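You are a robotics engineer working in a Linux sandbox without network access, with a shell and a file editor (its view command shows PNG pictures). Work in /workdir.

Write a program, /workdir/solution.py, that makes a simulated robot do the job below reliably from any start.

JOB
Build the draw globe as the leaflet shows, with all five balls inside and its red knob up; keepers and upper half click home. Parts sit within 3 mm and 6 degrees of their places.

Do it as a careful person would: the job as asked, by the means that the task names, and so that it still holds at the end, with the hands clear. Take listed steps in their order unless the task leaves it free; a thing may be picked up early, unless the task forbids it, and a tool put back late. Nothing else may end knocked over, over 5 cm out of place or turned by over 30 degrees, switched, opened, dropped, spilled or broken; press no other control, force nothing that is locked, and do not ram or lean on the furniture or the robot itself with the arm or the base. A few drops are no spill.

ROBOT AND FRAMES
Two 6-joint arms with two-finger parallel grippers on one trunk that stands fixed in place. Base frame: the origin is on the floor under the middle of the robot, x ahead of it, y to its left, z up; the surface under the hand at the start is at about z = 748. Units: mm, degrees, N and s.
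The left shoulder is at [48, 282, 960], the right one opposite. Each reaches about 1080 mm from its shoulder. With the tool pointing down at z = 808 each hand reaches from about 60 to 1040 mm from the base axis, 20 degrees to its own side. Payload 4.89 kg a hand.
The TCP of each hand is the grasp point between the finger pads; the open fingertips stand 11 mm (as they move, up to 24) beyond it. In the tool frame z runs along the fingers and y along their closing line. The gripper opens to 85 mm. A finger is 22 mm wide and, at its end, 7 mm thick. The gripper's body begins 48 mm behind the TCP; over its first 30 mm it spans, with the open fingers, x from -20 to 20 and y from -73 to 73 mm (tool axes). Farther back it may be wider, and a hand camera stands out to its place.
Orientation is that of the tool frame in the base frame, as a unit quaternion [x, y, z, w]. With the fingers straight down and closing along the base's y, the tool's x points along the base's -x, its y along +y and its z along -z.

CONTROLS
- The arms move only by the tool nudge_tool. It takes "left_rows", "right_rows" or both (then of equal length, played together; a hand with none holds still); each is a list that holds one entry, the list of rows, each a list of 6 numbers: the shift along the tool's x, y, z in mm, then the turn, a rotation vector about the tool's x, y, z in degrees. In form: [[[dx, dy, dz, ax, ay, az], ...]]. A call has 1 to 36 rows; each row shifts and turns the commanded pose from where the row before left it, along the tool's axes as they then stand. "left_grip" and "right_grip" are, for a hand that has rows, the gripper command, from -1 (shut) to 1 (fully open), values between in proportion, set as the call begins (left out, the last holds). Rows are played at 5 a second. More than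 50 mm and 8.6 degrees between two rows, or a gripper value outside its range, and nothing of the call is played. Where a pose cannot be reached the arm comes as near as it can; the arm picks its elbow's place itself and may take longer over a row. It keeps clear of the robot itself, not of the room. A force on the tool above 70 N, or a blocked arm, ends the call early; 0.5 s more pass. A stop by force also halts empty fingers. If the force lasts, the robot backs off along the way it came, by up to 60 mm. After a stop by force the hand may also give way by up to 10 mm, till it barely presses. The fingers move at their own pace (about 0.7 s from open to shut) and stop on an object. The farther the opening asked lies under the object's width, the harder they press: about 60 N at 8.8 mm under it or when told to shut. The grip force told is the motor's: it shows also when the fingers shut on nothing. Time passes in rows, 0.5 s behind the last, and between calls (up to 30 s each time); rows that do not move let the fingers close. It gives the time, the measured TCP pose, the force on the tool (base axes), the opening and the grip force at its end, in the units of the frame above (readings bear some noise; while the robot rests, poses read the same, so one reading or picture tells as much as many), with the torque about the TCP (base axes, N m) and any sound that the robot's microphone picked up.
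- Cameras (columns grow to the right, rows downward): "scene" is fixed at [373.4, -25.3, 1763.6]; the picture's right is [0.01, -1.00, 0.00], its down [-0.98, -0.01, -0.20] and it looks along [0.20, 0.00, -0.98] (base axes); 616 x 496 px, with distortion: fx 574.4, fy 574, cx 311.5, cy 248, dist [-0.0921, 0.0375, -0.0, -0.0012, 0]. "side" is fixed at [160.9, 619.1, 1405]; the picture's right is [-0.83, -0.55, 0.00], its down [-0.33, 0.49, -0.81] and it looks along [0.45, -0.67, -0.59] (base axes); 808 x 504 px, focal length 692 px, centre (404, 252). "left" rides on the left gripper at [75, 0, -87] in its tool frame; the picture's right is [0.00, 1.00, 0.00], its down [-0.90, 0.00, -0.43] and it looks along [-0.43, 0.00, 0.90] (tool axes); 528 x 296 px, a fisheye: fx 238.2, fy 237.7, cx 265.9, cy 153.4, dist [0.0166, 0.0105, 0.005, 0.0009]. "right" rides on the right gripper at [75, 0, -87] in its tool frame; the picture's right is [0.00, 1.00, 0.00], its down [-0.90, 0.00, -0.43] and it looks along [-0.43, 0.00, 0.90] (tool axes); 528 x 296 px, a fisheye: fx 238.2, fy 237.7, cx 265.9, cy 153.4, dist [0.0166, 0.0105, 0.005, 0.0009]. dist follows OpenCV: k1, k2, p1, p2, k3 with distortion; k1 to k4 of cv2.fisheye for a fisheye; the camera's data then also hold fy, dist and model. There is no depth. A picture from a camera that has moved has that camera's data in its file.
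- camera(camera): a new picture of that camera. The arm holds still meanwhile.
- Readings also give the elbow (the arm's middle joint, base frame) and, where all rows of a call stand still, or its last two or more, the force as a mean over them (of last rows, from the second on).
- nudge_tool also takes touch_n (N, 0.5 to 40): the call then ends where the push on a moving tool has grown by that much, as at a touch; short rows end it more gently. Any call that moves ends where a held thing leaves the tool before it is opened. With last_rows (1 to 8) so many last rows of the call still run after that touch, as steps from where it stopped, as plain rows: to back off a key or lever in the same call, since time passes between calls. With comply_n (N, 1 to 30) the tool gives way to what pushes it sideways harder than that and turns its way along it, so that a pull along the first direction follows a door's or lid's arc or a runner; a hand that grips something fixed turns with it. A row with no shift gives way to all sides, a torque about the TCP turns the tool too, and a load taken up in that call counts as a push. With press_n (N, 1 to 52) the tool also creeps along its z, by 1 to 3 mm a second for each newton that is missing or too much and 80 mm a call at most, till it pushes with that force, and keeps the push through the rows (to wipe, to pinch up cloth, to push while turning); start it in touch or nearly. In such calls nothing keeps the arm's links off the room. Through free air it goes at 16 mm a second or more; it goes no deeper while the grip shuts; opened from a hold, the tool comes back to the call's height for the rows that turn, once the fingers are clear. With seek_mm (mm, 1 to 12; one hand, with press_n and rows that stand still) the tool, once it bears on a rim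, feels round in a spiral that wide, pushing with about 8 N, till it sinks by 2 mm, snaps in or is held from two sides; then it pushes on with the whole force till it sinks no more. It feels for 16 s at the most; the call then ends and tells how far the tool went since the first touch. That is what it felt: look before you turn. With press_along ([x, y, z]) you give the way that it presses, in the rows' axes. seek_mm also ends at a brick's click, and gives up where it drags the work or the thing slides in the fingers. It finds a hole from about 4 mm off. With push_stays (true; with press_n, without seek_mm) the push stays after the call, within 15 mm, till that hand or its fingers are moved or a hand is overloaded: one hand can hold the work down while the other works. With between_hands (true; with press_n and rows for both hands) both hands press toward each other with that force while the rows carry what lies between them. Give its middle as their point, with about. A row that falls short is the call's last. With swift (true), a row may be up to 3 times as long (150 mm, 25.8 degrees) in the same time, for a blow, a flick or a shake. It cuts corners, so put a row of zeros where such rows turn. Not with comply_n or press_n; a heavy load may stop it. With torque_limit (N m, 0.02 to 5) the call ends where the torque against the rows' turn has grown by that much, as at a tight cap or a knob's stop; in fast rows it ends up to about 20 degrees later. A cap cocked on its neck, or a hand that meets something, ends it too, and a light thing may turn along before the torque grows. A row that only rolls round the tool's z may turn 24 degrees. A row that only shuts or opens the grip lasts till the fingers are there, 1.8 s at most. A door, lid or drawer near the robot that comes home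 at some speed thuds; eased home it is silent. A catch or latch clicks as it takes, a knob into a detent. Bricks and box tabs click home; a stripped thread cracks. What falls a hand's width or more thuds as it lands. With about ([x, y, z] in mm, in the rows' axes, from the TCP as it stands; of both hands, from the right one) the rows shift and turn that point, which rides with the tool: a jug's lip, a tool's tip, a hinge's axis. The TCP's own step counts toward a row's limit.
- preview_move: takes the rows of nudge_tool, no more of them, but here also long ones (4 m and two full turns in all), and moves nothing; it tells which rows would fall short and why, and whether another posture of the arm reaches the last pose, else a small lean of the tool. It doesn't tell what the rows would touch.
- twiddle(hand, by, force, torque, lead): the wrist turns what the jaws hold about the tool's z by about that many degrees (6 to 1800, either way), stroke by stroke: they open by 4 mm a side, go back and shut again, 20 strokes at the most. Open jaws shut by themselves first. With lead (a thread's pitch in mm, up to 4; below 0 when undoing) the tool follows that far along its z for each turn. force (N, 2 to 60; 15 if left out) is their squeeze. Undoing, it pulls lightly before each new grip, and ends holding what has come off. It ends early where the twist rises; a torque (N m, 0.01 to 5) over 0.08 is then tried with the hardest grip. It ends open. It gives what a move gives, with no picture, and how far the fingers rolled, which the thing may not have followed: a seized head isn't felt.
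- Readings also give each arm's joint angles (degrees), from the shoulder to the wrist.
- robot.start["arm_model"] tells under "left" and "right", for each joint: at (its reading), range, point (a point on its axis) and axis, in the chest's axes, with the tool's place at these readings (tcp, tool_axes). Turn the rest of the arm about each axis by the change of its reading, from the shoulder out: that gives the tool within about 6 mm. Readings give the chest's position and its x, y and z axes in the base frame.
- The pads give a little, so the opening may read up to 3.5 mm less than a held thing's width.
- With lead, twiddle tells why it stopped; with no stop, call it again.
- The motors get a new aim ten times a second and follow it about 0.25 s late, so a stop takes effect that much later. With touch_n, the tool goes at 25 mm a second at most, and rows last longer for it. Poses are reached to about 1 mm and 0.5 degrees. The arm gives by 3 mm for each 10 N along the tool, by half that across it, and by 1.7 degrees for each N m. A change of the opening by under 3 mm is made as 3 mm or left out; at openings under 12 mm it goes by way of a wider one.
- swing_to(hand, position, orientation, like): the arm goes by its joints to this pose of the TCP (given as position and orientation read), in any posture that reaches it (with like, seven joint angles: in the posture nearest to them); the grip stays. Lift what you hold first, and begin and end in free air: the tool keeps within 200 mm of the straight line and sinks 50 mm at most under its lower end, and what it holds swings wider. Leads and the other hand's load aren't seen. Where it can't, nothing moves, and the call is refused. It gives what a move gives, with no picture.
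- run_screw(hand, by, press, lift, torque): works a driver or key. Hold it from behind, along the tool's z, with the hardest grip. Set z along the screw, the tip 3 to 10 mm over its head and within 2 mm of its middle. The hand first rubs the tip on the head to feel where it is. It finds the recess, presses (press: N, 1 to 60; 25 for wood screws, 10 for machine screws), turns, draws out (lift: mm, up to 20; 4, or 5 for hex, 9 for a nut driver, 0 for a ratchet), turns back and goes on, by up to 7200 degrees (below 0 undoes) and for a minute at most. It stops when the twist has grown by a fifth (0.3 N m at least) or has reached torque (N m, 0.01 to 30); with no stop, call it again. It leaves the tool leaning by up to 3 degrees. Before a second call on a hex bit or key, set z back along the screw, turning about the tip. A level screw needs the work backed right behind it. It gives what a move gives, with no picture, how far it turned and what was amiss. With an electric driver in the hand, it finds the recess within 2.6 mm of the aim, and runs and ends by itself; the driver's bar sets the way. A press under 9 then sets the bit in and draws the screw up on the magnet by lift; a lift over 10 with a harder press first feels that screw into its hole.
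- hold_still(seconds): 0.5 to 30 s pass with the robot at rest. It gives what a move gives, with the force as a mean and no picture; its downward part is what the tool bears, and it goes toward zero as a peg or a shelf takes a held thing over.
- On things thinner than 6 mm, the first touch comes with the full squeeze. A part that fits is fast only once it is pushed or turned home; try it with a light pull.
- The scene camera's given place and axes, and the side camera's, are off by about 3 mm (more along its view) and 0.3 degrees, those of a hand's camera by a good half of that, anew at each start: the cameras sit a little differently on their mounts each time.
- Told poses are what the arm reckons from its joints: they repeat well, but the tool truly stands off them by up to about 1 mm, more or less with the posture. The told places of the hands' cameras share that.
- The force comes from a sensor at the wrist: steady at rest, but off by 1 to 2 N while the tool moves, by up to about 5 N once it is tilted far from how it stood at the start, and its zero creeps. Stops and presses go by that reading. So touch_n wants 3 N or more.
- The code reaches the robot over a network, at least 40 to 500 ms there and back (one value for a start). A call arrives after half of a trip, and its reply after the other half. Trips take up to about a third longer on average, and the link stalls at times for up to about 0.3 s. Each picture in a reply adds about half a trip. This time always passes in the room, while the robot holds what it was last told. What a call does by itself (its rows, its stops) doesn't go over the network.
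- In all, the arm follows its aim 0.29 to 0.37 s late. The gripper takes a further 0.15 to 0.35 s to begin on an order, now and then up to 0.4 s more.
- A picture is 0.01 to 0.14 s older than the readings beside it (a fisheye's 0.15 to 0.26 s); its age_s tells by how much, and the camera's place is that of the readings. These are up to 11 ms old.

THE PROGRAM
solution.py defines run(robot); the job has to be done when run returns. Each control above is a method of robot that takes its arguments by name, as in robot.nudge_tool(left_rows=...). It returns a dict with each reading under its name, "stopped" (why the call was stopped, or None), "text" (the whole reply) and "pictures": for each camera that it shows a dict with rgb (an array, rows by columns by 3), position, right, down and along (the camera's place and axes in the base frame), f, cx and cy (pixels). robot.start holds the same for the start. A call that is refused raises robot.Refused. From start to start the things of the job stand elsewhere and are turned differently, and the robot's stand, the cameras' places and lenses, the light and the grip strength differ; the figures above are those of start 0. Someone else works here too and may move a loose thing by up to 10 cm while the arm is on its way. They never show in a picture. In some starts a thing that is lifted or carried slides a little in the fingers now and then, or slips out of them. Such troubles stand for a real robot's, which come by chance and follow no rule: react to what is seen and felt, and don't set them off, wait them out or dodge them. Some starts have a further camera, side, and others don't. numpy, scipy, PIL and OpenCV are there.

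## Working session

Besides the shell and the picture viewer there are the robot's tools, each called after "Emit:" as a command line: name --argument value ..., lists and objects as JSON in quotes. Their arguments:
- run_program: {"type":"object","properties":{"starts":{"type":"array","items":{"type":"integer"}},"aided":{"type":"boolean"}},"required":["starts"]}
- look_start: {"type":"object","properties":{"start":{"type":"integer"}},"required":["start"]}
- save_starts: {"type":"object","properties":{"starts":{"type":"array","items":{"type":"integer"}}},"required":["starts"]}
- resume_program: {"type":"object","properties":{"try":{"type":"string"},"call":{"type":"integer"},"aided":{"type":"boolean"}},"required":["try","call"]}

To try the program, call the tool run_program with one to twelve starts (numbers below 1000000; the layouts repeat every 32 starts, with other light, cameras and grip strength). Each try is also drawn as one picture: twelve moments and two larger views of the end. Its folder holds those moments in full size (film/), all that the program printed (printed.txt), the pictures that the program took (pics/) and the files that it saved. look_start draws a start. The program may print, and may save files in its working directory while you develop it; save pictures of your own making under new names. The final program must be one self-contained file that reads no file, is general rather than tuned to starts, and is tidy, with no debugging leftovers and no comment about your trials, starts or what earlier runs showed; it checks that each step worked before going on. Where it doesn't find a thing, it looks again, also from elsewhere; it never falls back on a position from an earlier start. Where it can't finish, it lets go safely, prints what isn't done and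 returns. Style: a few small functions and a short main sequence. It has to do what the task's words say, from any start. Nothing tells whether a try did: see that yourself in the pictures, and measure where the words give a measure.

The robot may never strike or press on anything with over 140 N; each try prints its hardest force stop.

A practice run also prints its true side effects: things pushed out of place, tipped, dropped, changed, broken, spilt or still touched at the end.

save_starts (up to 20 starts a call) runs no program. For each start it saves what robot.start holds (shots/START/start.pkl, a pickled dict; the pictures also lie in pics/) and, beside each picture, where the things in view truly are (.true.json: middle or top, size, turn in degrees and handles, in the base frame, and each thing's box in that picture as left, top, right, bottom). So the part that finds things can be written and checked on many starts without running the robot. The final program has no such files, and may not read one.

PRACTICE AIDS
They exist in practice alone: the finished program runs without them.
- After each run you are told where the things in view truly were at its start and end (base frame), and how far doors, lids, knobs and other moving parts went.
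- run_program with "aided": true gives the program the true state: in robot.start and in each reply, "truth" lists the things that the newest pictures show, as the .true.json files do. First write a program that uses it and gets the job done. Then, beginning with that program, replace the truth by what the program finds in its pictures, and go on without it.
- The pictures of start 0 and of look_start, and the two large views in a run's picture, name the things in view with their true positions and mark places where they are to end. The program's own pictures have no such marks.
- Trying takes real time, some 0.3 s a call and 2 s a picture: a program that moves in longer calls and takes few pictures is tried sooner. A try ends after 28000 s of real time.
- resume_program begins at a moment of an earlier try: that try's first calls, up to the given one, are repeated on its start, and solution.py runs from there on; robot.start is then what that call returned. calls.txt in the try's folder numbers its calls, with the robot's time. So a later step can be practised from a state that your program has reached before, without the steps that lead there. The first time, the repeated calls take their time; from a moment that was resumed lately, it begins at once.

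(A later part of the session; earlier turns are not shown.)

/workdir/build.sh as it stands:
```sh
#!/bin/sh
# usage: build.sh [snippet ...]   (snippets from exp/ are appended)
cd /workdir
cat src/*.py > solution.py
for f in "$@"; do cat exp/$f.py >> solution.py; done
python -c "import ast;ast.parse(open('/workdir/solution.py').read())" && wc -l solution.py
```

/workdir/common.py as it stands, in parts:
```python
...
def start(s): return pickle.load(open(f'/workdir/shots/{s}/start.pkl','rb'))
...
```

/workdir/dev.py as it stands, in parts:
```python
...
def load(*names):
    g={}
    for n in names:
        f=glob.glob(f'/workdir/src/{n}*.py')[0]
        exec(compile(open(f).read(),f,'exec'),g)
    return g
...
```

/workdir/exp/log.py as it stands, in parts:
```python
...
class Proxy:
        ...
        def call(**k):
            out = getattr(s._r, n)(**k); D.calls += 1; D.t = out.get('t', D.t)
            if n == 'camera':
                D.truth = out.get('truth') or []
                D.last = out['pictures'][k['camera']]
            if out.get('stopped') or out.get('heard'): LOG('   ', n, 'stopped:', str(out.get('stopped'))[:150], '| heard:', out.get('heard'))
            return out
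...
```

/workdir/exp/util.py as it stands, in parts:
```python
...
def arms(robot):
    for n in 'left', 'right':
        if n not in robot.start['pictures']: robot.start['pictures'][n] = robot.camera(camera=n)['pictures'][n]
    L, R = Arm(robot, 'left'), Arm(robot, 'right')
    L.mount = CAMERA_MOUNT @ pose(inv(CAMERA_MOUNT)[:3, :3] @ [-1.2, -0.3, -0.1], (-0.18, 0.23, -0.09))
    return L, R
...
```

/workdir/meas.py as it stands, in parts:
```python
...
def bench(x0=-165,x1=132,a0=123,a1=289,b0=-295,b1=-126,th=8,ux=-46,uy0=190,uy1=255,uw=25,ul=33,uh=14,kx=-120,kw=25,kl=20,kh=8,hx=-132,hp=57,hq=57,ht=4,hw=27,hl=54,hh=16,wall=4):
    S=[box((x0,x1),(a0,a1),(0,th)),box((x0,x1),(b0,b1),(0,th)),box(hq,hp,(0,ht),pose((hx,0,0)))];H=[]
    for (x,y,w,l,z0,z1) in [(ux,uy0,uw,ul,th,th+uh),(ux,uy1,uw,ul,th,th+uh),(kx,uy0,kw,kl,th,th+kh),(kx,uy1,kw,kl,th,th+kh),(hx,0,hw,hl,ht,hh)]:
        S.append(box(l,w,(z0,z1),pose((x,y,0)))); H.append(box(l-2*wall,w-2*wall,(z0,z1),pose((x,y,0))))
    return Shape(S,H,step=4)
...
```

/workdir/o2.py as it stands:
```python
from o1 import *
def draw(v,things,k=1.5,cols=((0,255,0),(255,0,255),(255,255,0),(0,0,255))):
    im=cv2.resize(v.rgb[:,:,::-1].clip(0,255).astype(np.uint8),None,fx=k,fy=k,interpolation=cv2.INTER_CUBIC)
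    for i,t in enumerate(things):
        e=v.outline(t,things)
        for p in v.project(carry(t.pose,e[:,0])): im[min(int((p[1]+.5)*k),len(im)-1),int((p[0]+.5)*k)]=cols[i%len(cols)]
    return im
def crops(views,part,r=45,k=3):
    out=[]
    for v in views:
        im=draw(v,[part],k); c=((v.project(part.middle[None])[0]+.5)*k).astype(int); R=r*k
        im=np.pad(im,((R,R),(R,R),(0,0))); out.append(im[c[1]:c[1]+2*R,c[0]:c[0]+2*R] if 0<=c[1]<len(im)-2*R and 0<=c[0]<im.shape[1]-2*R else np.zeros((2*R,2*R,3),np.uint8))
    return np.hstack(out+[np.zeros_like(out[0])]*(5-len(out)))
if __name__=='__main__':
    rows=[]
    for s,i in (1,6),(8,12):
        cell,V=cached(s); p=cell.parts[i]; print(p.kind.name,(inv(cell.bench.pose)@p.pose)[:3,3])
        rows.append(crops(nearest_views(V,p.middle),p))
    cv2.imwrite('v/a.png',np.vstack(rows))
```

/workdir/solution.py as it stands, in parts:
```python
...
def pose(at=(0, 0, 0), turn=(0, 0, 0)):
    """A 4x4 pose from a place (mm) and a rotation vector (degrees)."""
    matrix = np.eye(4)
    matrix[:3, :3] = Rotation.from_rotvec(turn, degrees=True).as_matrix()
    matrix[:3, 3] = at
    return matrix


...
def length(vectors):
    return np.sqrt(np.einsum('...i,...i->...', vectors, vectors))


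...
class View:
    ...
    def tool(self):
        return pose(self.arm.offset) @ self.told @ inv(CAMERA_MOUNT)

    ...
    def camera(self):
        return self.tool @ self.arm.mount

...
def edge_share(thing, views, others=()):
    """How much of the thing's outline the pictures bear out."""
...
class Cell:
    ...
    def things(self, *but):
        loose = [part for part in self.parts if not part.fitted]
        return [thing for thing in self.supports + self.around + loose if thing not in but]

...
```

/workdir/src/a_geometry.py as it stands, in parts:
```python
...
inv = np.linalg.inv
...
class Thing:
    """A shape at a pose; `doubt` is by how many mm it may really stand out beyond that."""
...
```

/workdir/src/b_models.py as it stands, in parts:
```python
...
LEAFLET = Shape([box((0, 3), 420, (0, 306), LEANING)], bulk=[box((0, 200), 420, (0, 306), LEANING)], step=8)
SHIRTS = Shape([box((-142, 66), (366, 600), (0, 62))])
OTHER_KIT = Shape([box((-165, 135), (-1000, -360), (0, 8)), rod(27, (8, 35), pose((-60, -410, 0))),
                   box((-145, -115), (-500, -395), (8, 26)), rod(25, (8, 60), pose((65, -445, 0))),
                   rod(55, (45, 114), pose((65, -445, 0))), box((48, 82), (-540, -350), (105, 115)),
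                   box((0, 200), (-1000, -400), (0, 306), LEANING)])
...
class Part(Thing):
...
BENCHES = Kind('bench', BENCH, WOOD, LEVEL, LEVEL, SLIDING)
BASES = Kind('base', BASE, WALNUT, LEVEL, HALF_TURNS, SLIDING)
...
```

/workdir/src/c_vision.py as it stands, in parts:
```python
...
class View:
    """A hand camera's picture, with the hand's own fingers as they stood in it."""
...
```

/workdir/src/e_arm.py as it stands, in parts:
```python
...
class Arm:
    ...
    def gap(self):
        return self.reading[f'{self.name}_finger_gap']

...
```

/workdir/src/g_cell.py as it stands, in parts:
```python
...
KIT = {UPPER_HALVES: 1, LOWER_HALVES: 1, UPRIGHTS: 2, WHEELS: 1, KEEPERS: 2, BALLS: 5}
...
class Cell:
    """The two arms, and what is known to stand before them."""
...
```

```bash
cd /workdir && cat runs/017_start5/log.txt | cut -c1-190 | head -130
```

```text
[40 64s]   calib [ 0.3  0.8 -0.9  0.1  0.2  0.2  0.5  1.4  1.2] [ 0.8 -1.5 -1.7 -0.1  0.0 -0.0  0.5 -1.9 -0.3] err[-0.4 -0.3  0.0] tilt 0/0 yaw -90/-90.0
[40 64s]   stock bas[0 1 0] upp[  -7 -208    8] low[ 66 209  64] upr[-103  -66    0] upr[-55 150   8] han[-34 330  22] kee[-115  171   16] kee[-157  312    8] bal[ -92 -344    8] bal[-194  -
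[40 64s] == upright (real 105s cpu 54s)
[46 109s]     like relocate upright 1.08 err[-0.2 -0.7 -0.1] tilt 0/0 yaw -51/-51.0
[46 109s]   pick right cost 0.0 tilt 0/0 w 14 at [-103.6  -65.8    0.0] up [0.0 0.0 1.0]
[49 114s]     like pick_up upright 1.25 err[-0.3 -0.7 -0.1] tilt 0/0 yaw -51/-51.0
[54 121s]   held gap 14.1
[56 123s]     like check_hold upright 0.85 err[-0.2 -0.6 -0.2] tilt 1/0 yaw -90/-90.0
[56 123s]     hold change [-0.6  0.0  0.2 -0.0 -0.5  0.0]
[56 123s]     like insert base 1.27 err[ 0.0 -0.2  0.2] tilt 0/0 yaw -90/-90.0
[58 126s]     nudge_tool stopped: stopped in row 7 (right hand): the force on the tool changed by as much as was asked; the commanded pose now lies on the row's line, as far along as t | hea
[58 126s]     short 15.9 F [-0.3  0.0 -1.2]
[60 128s]     like check_hold upright 0.84 err[-0.4 -0.1 -0.2] tilt 0/1 yaw -90/-90.0
[60 128s]     hold change [-0.0 -0.2  0.2  0.1  0.0  0.1]
[60 128s]     like insert base 1.31 err[-0.4 -0.2 -0.2] tilt 0/0 yaw -90/-90.0
[62 132s]     short -1.0 F [-0.7 -0.3  1.7]
[63 134s]     press 10 moved [-0.2  0.3  0.9] F [-2.7 -0.5  9.4] clicked False
[69 146s]     globe upr[73.1  0.1  6.7  0.0 -0.1  0.1] base moved [-0.3 -0.3 -0.0 -0.0 -0.0  0.1]
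[69 146s]     like fit_one upright 1.17 err[-0.4  0.1  0.3] tilt 0/0 yaw -90/-90.0
[69 146s] == upright (real 168s cpu 56s)
[76 165s]     like relocate upright 1.11 err[ 0.1 -0.3 -0.1] tilt 0/0 yaw -87/93.0
[76 165s]   pick left cost 0.0 tilt 0/0 w 14 at [-55.1 149.6   8.0] up [ 0.0 -0.0  1.0]
[79 172s]     like pick_up upright 1.19 err[ 0.0 -0.3 -0.1] tilt 0/0 yaw -87/93.0
[84 179s]   held gap 14.1
[86 180s]     like check_hold upright 0.88 err[-0.1 -0.3 -0.3] tilt 1/0 yaw -90/90.0
[86 180s]     hold change [ 0.5 -0.3  0.6  0.2  0.5  0.0]
[86 180s]     like insert base 1.11 err[-0.1  0.1 -0.8] tilt 0/0 yaw -90/-90.0
[88 184s]     short -1.0 F [-0.6 -0.4  3.2]
[89 186s]     press 10 moved [ 0.1 -0.4  1.4] F [-1.8  0.4 10.5] clicked False
[95 198s]     globe upr[-72.5   0.2   7.0   0.1  -0.2   0.3] base moved [ 0.2 -0.4 -0.0 -0.0 -0.0  0.0]
[95 198s]     like fit_one upright 1.10 err[-0.3 -0.5  0.2] tilt 0/0 yaw -90/90.0
[95 198s] == lower half (real 212s cpu 58s)
[101 213s]     like relocate lower half 1.28 err[-0.2 -0.4  0.6] tilt 0/0 yaw 90/-90.0
[101 213s]   pick left cost 0.0 tilt 0/0 w 8 at [ 65.7 208.4  64.2] up [0.0 0.0 1.0]
[104 218s]     like pick_up lower half 1.25 err[-0.2 -0.4  0.5] tilt 0/0 yaw 90/-90.0
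[109 224s]   held gap 8.1
[111 228s]     like check_hold lower half 1.13 err[ 0.2  0.1 -1.0] tilt 0/0 yaw 89/-90.0
[111 228s]     hold change [-0.5 -0.3  0.8  0.1 -0.0  0.4]
[111 228s]     like insert base 1.04 err[-0.6  0.3 -0.7] tilt 0/0 yaw -90/-90.0
[113 232s]     short -1.0 F [ 0.6 -0.4 -0.3]
[119 245s]     globe upr[-72.7  -0.5   7.7  -0.6  -0.3  -1.0] base moved [ 0.1 -0.4  0.0 -0.0 -0.0  0.0]
[119 245s]     like fit_one lower half 1.30 err[-1.0 -0.2  0.4] tilt 0/0 yaw 90/-90.0
[119 245s] == keeper (real 253s cpu 60s)
[125 261s]     like relocate keeper 1.14 err[-1.5 -1.2  0.0] tilt 90/90 yaw 149/76.0
[125 261s]   pick left cost 6.1 tilt 45/45 w 34.0 at [-156.5  312.1    8.0] up [-1.0 -0.0 -0.0]
[128 266s]     like pick_up keeper 0.96 err[-1.7 -1.3  0.0] tilt 90/90 yaw -159/76.0
[133 273s]   held gap 34.0
[135 278s]     like check_hold keeper 1.06 err[-0.6 -0.6 -0.0] tilt 1/0 yaw -91/89.0
[135 278s]     hold change [-0.5 -0.0  0.3 -0.1  0.2  0.1]
[135 278s]     like insert base 1.35 err[-0.5 -0.1 -0.4] tilt 0/0 yaw -90/-90.0
[137 282s]     short 0.9 F [ 0.7 -2.0  2.9]
[138 284s]     press 15 moved [ 0.1  0.5 -0.4] F [ 0.1 -2.3 13.8] clicked False
[139 286s]     nudge_tool stopped: None | heard: snap
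[139 286s]     press 25 moved [ 0.1  0.1 -1.3] F [-0.5 -0.6 23.5] clicked True
[145 302s]     globe kee[-72.8   0.6 132.0  -0.0   1.2  -1.0] base moved [ 0.3 -0.0  0.0 -0.0  0.0  0.1]
[145 302s]     like fit_one keeper 0.89 err[-1.2 -0.8  0.6] tilt 1/0 yaw -91/89.0
[145 302s] == keeper (real 303s cpu 63s)
[151 318s]     like relocate keeper 1.11 err[ 0.1 -0.3  0.0] tilt 90/90 yaw 115/-89.0
[151 318s]   pick left cost 10.0 tilt 45/45 w 34.0 at [-115.0  170.9   16.0] up [-1.0  0.0  0.0]
[154 324s]     like pick_up keeper 0.26 err[0.1 0.0 0.4] tilt 86/90 yaw 90/-89.0
[154 324s] !! TROUBLE it was moved in ['g', 'fit_one', 'g', 'pick_up']
[156 328s] == keeper (real 325s cpu 68s)
[163 347s]     like relocate keeper 1.08 err[0.2 0.1 0.4] tilt 86/90 yaw 90/-89.0
[163 347s]   pick left cost 9.4 tilt 41/45 w 34.0 at [-115.0  171.3   16.4] up [-1.0  0.0  0.1]
[166 353s]     like pick_up keeper 0.33 err[ 0.1 -0.0  0.3] tilt 87/90 yaw 90/-89.0
[171 360s]   held gap 34.0
[174 369s]     like check_hold keeper 0.80 err[-0.8  0.6 -1.3] tilt 3/3 yaw -90/90.0
[174 369s]     hold change [-0.7  0.0  0.4 -0.0  2.6  0.0]
[174 369s]     like insert base 0.00 err[0.5 0.2 0.2] tilt 0/0 yaw -90/-90.0
[174 369s] !! TROUBLE the base is not where it was in ['build', 'g', 'fit_one', 'insert']
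[178 382s]     nudge_tool stopped: stopped in row 10 (left hand): the force on the tool changed by as much as was asked; the commanded pose now lies on the row's line, as far along as t | he
[178 382s]     short 4.0 F [ 0.9 -0.5  1.2]
[180 386s] == keeper (real 376s cpu 72s)
[187 408s]     like relocate keeper 1.08 err[ 0.1 -0.7 -0.0] tilt 90/90 yaw 71/0.0
[187 408s]   pick right cost 5.8 tilt 45/45 w 34.0 at [-140.6 -170.7   16.0] up [-1.0 -0.0 -0.0]
[190 416s]     like pick_up keeper 0.49 err[ 0.2 -0.5 -0.0] tilt 90/90 yaw 16/0.0
[195 423s]   held gap 34.0
[197 429s]     like check_hold keeper 0.96 err[-0.0 -0.5 -1.7] tilt 2/0 yaw 91/-89.0
[197 429s]     hold change [-1.2  0.0  0.8  0.1  1.5 -0.1]
[197 429s]     like insert base 0.39 err[-0.8 -0.7 -0.5] tilt 0/0 yaw -90/-90.0
[197 429s] !! TROUBLE the base is not where it was in ['build', 'g', 'fit_one', 'insert']
[201 442s]     nudge_tool stopped: stopped in row 10 (right hand): the force on the tool changed by as much as was asked; the commanded pose now lies on the row's line, as far along as  | he
[201 442s]     short 3.4 F [0.5 2.9 1.5]
[203 446s] == keeper (real 426s cpu 75s)
[210 468s]     like relocate keeper 0.98 err[-3.4 -3.1  0.0] tilt 90/90 yaw -48/45.0
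[210 468s]   pick left cost 6.4 tilt 60/30 w 34.0 at [-120.5  159.9   16.0] up [-1.0  0.0  0.0]
[213 473s]     like pick_up keeper 1.05 err[-3.5 -3.2  0.0] tilt 90/90 yaw -107/45.0
[218 481s]   held gap 34.0
[220 486s]     like check_hold keeper 0.38 err[-1.0 -1.0  0.8] tilt 5/1 yaw -90/90.0
[220 486s]     hold change [-0.9 -0.1  0.0  0.1  4.6 -0.0]
[220 486s]     like insert base 0.17 err[-0.7 -0.0 -0.3] tilt 0/0 yaw -90/-90.0
[220 486s] !! TROUBLE the base is not where it was in ['build', 'g', 'fit_one', 'insert']
[224 500s]     nudge_tool stopped: stopped in row 10 (left hand): the force on the tool changed by as much as was asked; the commanded pose now lies on the row's line, as far along as t | he
[224 500s]     short 2.6 F [ 2.3 -2.7  0.0]
[226 503s] == keeper (real 473s cpu 77s)
[232 517s]     like relocate keeper 0.95 err[2.6 3.0 0.0] tilt 90/90 yaw -9/-135.0
[232 517s]   pick left cost 6.4 tilt 60/30 w 34.0 at [ -0.5 189.9  16.0] up [-1.0 -0.0  0.0]
[235 524s]     like pick_up keeper 1.16 err[2.8 3.2 0.0] tilt 90/90 yaw -5/-135.0
[240 532s]   held gap 34.0
[242 539s]     like check_hold keeper 0.38 err[ 0.1 -0.4  0.7] tilt 5/1 yaw -90/90.0
[242 539s]     hold change [-0.6 -0.0  0.2  0.1  4.2 -0.0]
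[242 539s]     like insert base 0.12 err[-0.7  0.3 -0.3] tilt 0/0 yaw -90/-90.0
[242 539s] !! TROUBLE the base is not where it was in ['build', 'g', 'fit_one', 'insert']
[246 552s]     nudge_tool stopped: stopped in row 11 (left hand): the force on the tool changed by as much as was asked; the commanded pose now lies on the row's line, as far along as t | he
[246 552s]     short 2.8 F [ 1.4 -3.1 -0.1]
[248 556s] == keeper (real 518s cpu 79s)
[254 570s]     like relocate keeper 0.98 err[2.9 3.1 0.0] tilt 90/90 yaw -26/-135.0
[254 570s]   pick left cost 6.4 tilt 60/30 w 34.0 at [ 19.8 190.0  16.0] up [-1.0 -0.0  0.0]
[257 577s]     like pick_up keeper 1.19 err[2.9 3.3 0.0] tilt 90/90 yaw 32/-135.0
[262 584s]   held gap 34.0
[264 591s]     like check_hold keeper 0.41 err[-0.2 -0.2  0.5] tilt 5/0 yaw -90/90.0
[264 591s]     hold change [-0.6  0.0  0.1 -0.0  4.6  0.0]
[264 591s]     like insert base 0.09 err[-0.7  0.2 -0.3] tilt 0/0 yaw -90/-90.0
[264 591s] !! TROUBLE the base is not where it was in ['build', 'g', 'fit_one', 'insert']
[268 604s]     nudge_tool stopped: stopped in row 10 (left hand): the force on the tool changed by as much as was asked; the commanded pose now lies on the row's line, as far along as t | he
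[268 604s]     short 3.0 F [ 2.8 -2.7  0.0]
[270 608s] == keeper (real 567s cpu 81s)
[276 622s]     like relocate keeper 0.97 err[2.3 2.9 0.0] tilt 90/90 yaw -6/-135.0
[276 622s]   pick left cost 6.4 tilt 60/30 w 34.0 at [  0.2 189.8  16.0] up [-1.0 -0.0  0.0]
[279 629s]     like pick_up keeper 1.14 err[2.5 3.2 0.0] tilt 90/90 yaw 73/-135.0
[284 636s]   held gap 34.0
[286 643s]     like check_hold keeper 0.32 err[-0.1 -0.7 -0.1] tilt 4/1 yaw -91/90.0
[286 643s]     hold change [-0.7 -0.1  0.1  0.0  3.6  0.0]
[286 643s]     like insert base 0.18 err[-0.8 -0.0 -0.5] tilt 0/0 yaw -90/-90.0
[286 643s] !! TROUBLE the base is not where it was in ['build', 'g', 'fit_one', 'insert']
[290 656s]     nudge_tool stopped: stopped in row 10 (left hand): the force on the tool changed by as much as was asked; the commanded pose now lies on the row's line, as far along as t | he
[290 656s]     short 2.8 F [ 2.6 -2.3 -0.1]
[292 660s] !! TROUBLE a keeper could not be fitted in ['<module>', 'run', 'run', 'build']
[292 660s] !! TROUBLE the left arm has no clear way in ['run', 'park', 'go', 'route']
[292 660s] Traceback (most recent call last):
```

View /workdir/runs/017_start5/film.png

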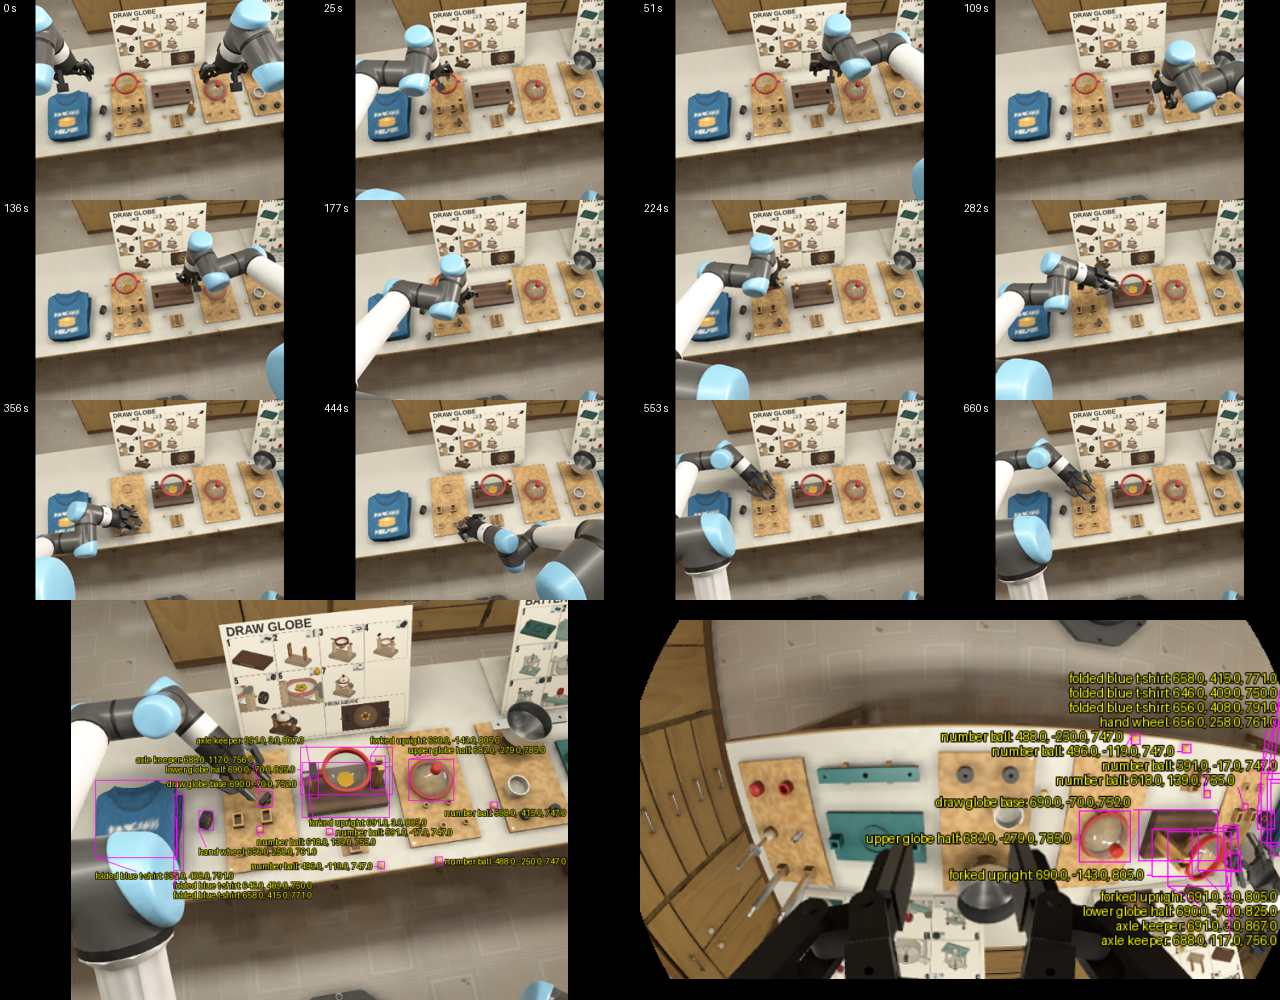

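```bash
cd /workdir && cat > lv.py <<'EOF'
"""lv.py RUN call[:x,y,r] ... : overlays the logged state on logged views -> v/a.png"""
from o2 import *
def restore(d,s):
    robot=types.SimpleNamespace(start=common.start(s%32)); cell=Cell(robot); K={k.name:k for k in [*KIT,BASES]}
    if d['bench'] is not None:
        cell.bench=Part(BENCHES,d['bench']); cell.bench.doubt=1; cell.table.pose=d['bench']
    cell.around=[Thing(sh,w,db) for sh,w,db in zip((SHIRTS,OTHER_KIT,LEAFLET),d['around'],(4,3,4))]
    cell.parts=[Part(K[n],w) for n,w,f in d['parts']]; cell.base=cell.parts[0] if cell.parts else None
    for p,(n,w,f) in zip(cell.parts,d['parts']): p.fitted,p.doubt=f,1 if f else p.doubt
    for a,(m,o,b,t) in zip(cell.arms,d['arms']): a.mount,a.offset,a.bias,a.tool=m,o,b,t
    return cell
def folder(run): return glob.glob(f'/workdir/runs/{run}*')[0]
def lstate(run,n):
    f=folder(run); return restore(pickle.load(open(f'{f}/st/{n}.pkl','rb')),int(f.split('start')[-1]))
def lview(run,n,cell=None):
    f=folder(run); name,p,gap,d,ld,truth=pickle.load(open(f'{f}/st/v{n}.pkl','rb'))
    c=cell or restore(d,int(f.split('start')[-1])); a=c.arms[name=='right']; a.reading=dict(a.reading); a.reading[name+'_finger_gap']=gap
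    if ld and not cell: a.load=c.parts[ld]; a.hold=inv(a.tool)@a.load.pose
    v=View(p,a); v.truth=truth; return c,v
def calls(run): return sorted(int(os.path.basename(x)[1:-4]) for x in glob.glob(folder(run)+'/st/v*.pkl'))
if __name__=='__main__':
    ims=[]
    for a in sys.argv[2:]:
        n,_,z=a.partition(':'); cell,v=lview(sys.argv[1],int(n))
        if z:
            x,y,r=map(int,z.split(',')); k=220/r; im=np.pad(draw(v,cell.parts,k),((440,440),(440,440),(0,0))); im=im[int(y*k)+440-185:int(y*k)+440+185,int(x*k)+440-330:int(x*k)+440+330]
        else: im=draw(v,cell.parts,1.25)
        ims.append(cv2.putText(im.copy(),n,(30,30),0,.8,(0,255,255),2))
    ims+=[np.zeros_like(ims[0])]*(len(ims)%2)
    cv2.imwrite('v/a.png',np.vstack([np.hstack(ims[i:i+2]) for i in range(0,len(ims),2)]))
EOF
python lv.py 017 135 154 174 197 220 190
```

```text
(no output)
```

View /workdir/v/a.png

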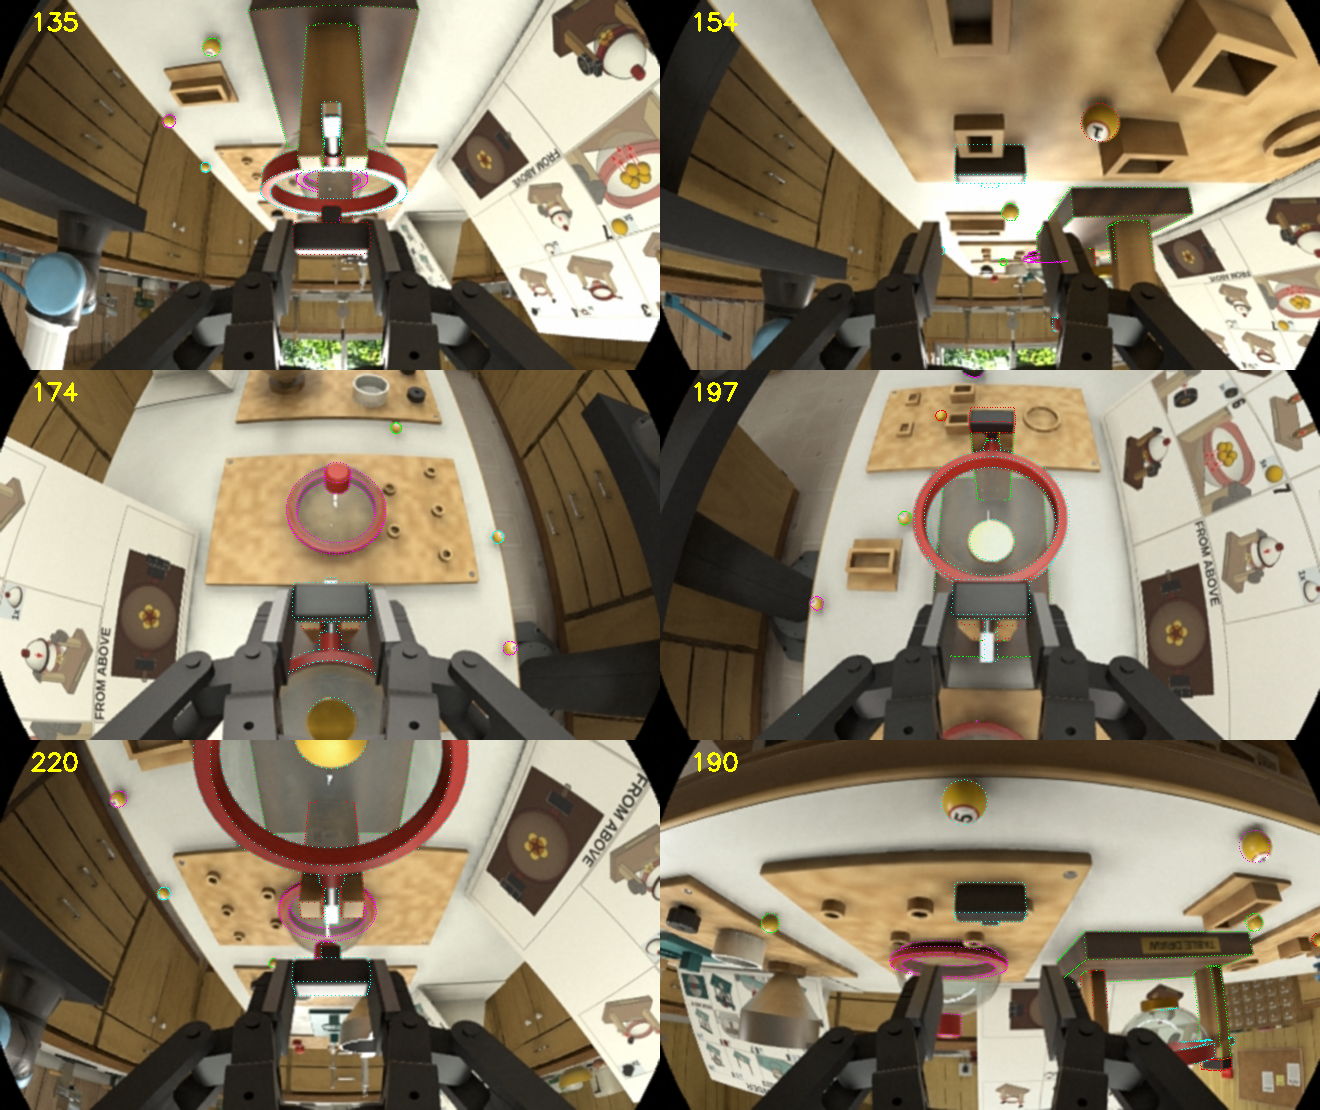

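```bash
cd /workdir && for d in runs/016*; do echo $d $(stat -c %y $d/solution.py | cut -c12-19) $(stat -c %y $d/log.pkl | cut -c12-19) $(tail -1 $d/calls.txt); done
cat > o7.py <<'EOF'
from lv import *
import re
run=sys.argv[1]
for l in open(folder(run)+'/log.txt'):
    m=re.match(r'\[(\d+) .*like (pick_up|check_hold|insert) (\w+( \w+)?) (\S+) ',l)
    if not m: continue
    n=int(m[1]); cell,v=lview(run,n); th=cell.things()
    if m[2]=='insert': grp=cell.globe
    elif m[2]=='check_hold': grp=[v.arm.load]
    else: grp=[min(cell.parts[1:],key=lambda p:length(p.middle-v.tool[:3,3])+1e3*p.fitted)]
    es=lambda:np.mean([edge_share(p,[v],th) for p in grp])
    e0=es(); P=[p.pose for p in grp]; out=[]
    for d in 1.5,3,8,30:
        r=[]
        for a in range(0,360,60):
            for p,w in zip(grp,P): p.pose=pose(d*(v.camera[:3,0]*np.cos(np.radians(a))+v.camera[:3,1]*np.sin(np.radians(a))))@w
            r.append(es())
        out.append(f'{np.mean(r):.2f}/{max(r):.2f}')
    print(n,m[2],m[3],m[5],f'edge {e0:.2f}',*out)
EOF
python o7.py 017; python lv.py 017 135:265,185,45 220:265,185,45 174:265,185,45 197:265,185,45
```

```text
runs/016_start1 02:14:33 02:15:37 30 65.8 s camera
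runs/016_start14 02:14:05 02:15:07 30 60.2 s camera
runs/016_start15 02:14:06 02:15:09 30 62.7 s camera
runs/016_start16 02:15:05 02:16:04 30 61.0 s camera
runs/016_start17 02:14:58 02:15:54 30 59.6 s camera
runs/016_start21 02:14:37 02:15:31 30 53.3 s camera
runs/016_start24 02:14:39 02:15:35 30 55.0 s camera
runs/016_start27 02:15:12 02:16:05 30 54.4 s camera
runs/016_start3 02:14:39 02:15:48 30 74.0 s camera
runs/016_start5 02:15:13 02:16:04 30 52.4 s camera
runs/016_start8 02:14:05 02:15:05 30 56.6 s camera
runs/016_start9 02:14:06 02:15:08 30 61.8 s camera
49 pick_up upright 1.25 edge 0.69 0.25/0.31 0.08/0.13 0.04/0.06 0.11/0.25
56 check_hold upright 0.85 edge 0.45 0.20/0.27 0.11/0.12 0.06/0.09 0.07/0.11
56 insert base 1.27 edge 0.66 0.48/0.56 0.31/0.41 0.20/0.37 0.15/0.32
60 check_hold upright 0.84 edge 0.46 0.20/0.23 0.12/0.14 0.06/0.08 0.07/0.12
60 insert base 1.31 edge 0.70 0.48/0.56 0.35/0.44 0.20/0.40 0.16/0.37
79 pick_up upright 1.19 edge 0.65 0.26/0.37 0.06/0.08 0.04/0.06 0.16/0.29
86 check_hold upright 0.88 edge 0.44 0.22/0.31 0.09/0.12 0.04/0.07 0.07/0.13
86 insert base 1.11 edge 0.54 0.38/0.51 0.24/0.36 0.14/0.24 0.10/0.19
104 pick_up lower half 1.25 edge 0.68 0.34/0.43 0.21/0.26 0.15/0.18 0.04/0.05
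111 check_hold lower half 1.13 edge 0.43 0.31/0.54 0.18/0.22 0.13/0.16 0.07/0.09
111 insert base 1.04 edge 0.54 0.34/0.44 0.22/0.29 0.12/0.17 0.06/0.11
128 pick_up keeper 0.96 edge 0.51 0.31/0.37 0.25/0.35 0.11/0.25 0.04/0.13
135 check_hold keeper 1.06 edge 0.51 0.29/0.47 0.35/0.45 0.18/0.37 0.09/0.11
135 insert base 1.35 edge 0.49 0.33/0.47 0.18/0.25 0.11/0.14 0.10/0.14
154 pick_up keeper 0.26 edge 0.35 0.16/0.19 0.06/0.12 0.07/0.10 0.07/0.27
166 pick_up keeper 0.33 edge 0.51 0.21/0.31 0.11/0.26 0.09/0.20 0.05/0.16
174 check_hold keeper 0.80 edge 0.36 0.32/0.45 0.21/0.35 0.15/0.38 0.08/0.20
174 insert base 0.00 edge 0.12 0.09/0.13 0.08/0.11 0.05/0.06 0.04/0.07
190 pick_up keeper 0.49 edge 0.51 0.24/0.40 0.19/0.37 0.16/0.28 0.06/0.10
197 check_hold keeper 0.96 edge 0.34 0.35/0.41 0.27/0.38 0.12/0.29 0.04/0.06
197 insert base 0.39 edge 0.35 0.30/0.51 0.20/0.35 0.10/0.11 0.07/0.09
213 pick_up keeper 1.05 edge 0.57 0.28/0.37 0.23/0.34 0.13/0.27 0.05/0.10
220 check_hold keeper 0.38 edge 0.32 0.25/0.33 0.16/0.28 0.17/0.24 0.10/0.18
220 insert base 0.17 edge 0.37 0.18/0.24 0.10/0.11 0.06/0.07 0.04/0.05
235 pick_up keeper 1.16 edge 0.59 0.27/0.36 0.23/0.33 0.11/0.29 0.04/0.08
242 check_hold keeper 0.38 edge 0.41 0.29/0.43 0.18/0.36 0.20/0.33 0.11/0.18
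242 insert base 0.12 edge 0.38 0.18/0.23 0.10/0.10 0.06/0.07 0.03/0.05
257 pick_up keeper 1.19 edge 0.62 0.28/0.39 0.21/0.35 0.12/0.28 0.06/0.14
264 check_hold keeper 0.41 edge 0.35 0.28/0.38 0.16/0.33 0.18/0.25 0.11/0.19
264 insert base 0.09 edge 0.39 0.18/0.20 0.10/0.11 0.06/0.08 0.04/0.06
279 pick_up keeper 1.14 edge 0.54 0.25/0.34 0.22/0.27 0.10/0.21 0.05/0.11
286 check_hold keeper 0.32 edge 0.40 0.31/0.40 0.18/0.36 0.17/0.30 0.13/0.19
286 insert base 0.18 edge 0.39 0.18/0.22 0.10/0.11 0.06/0.07 0.03/0.04
```

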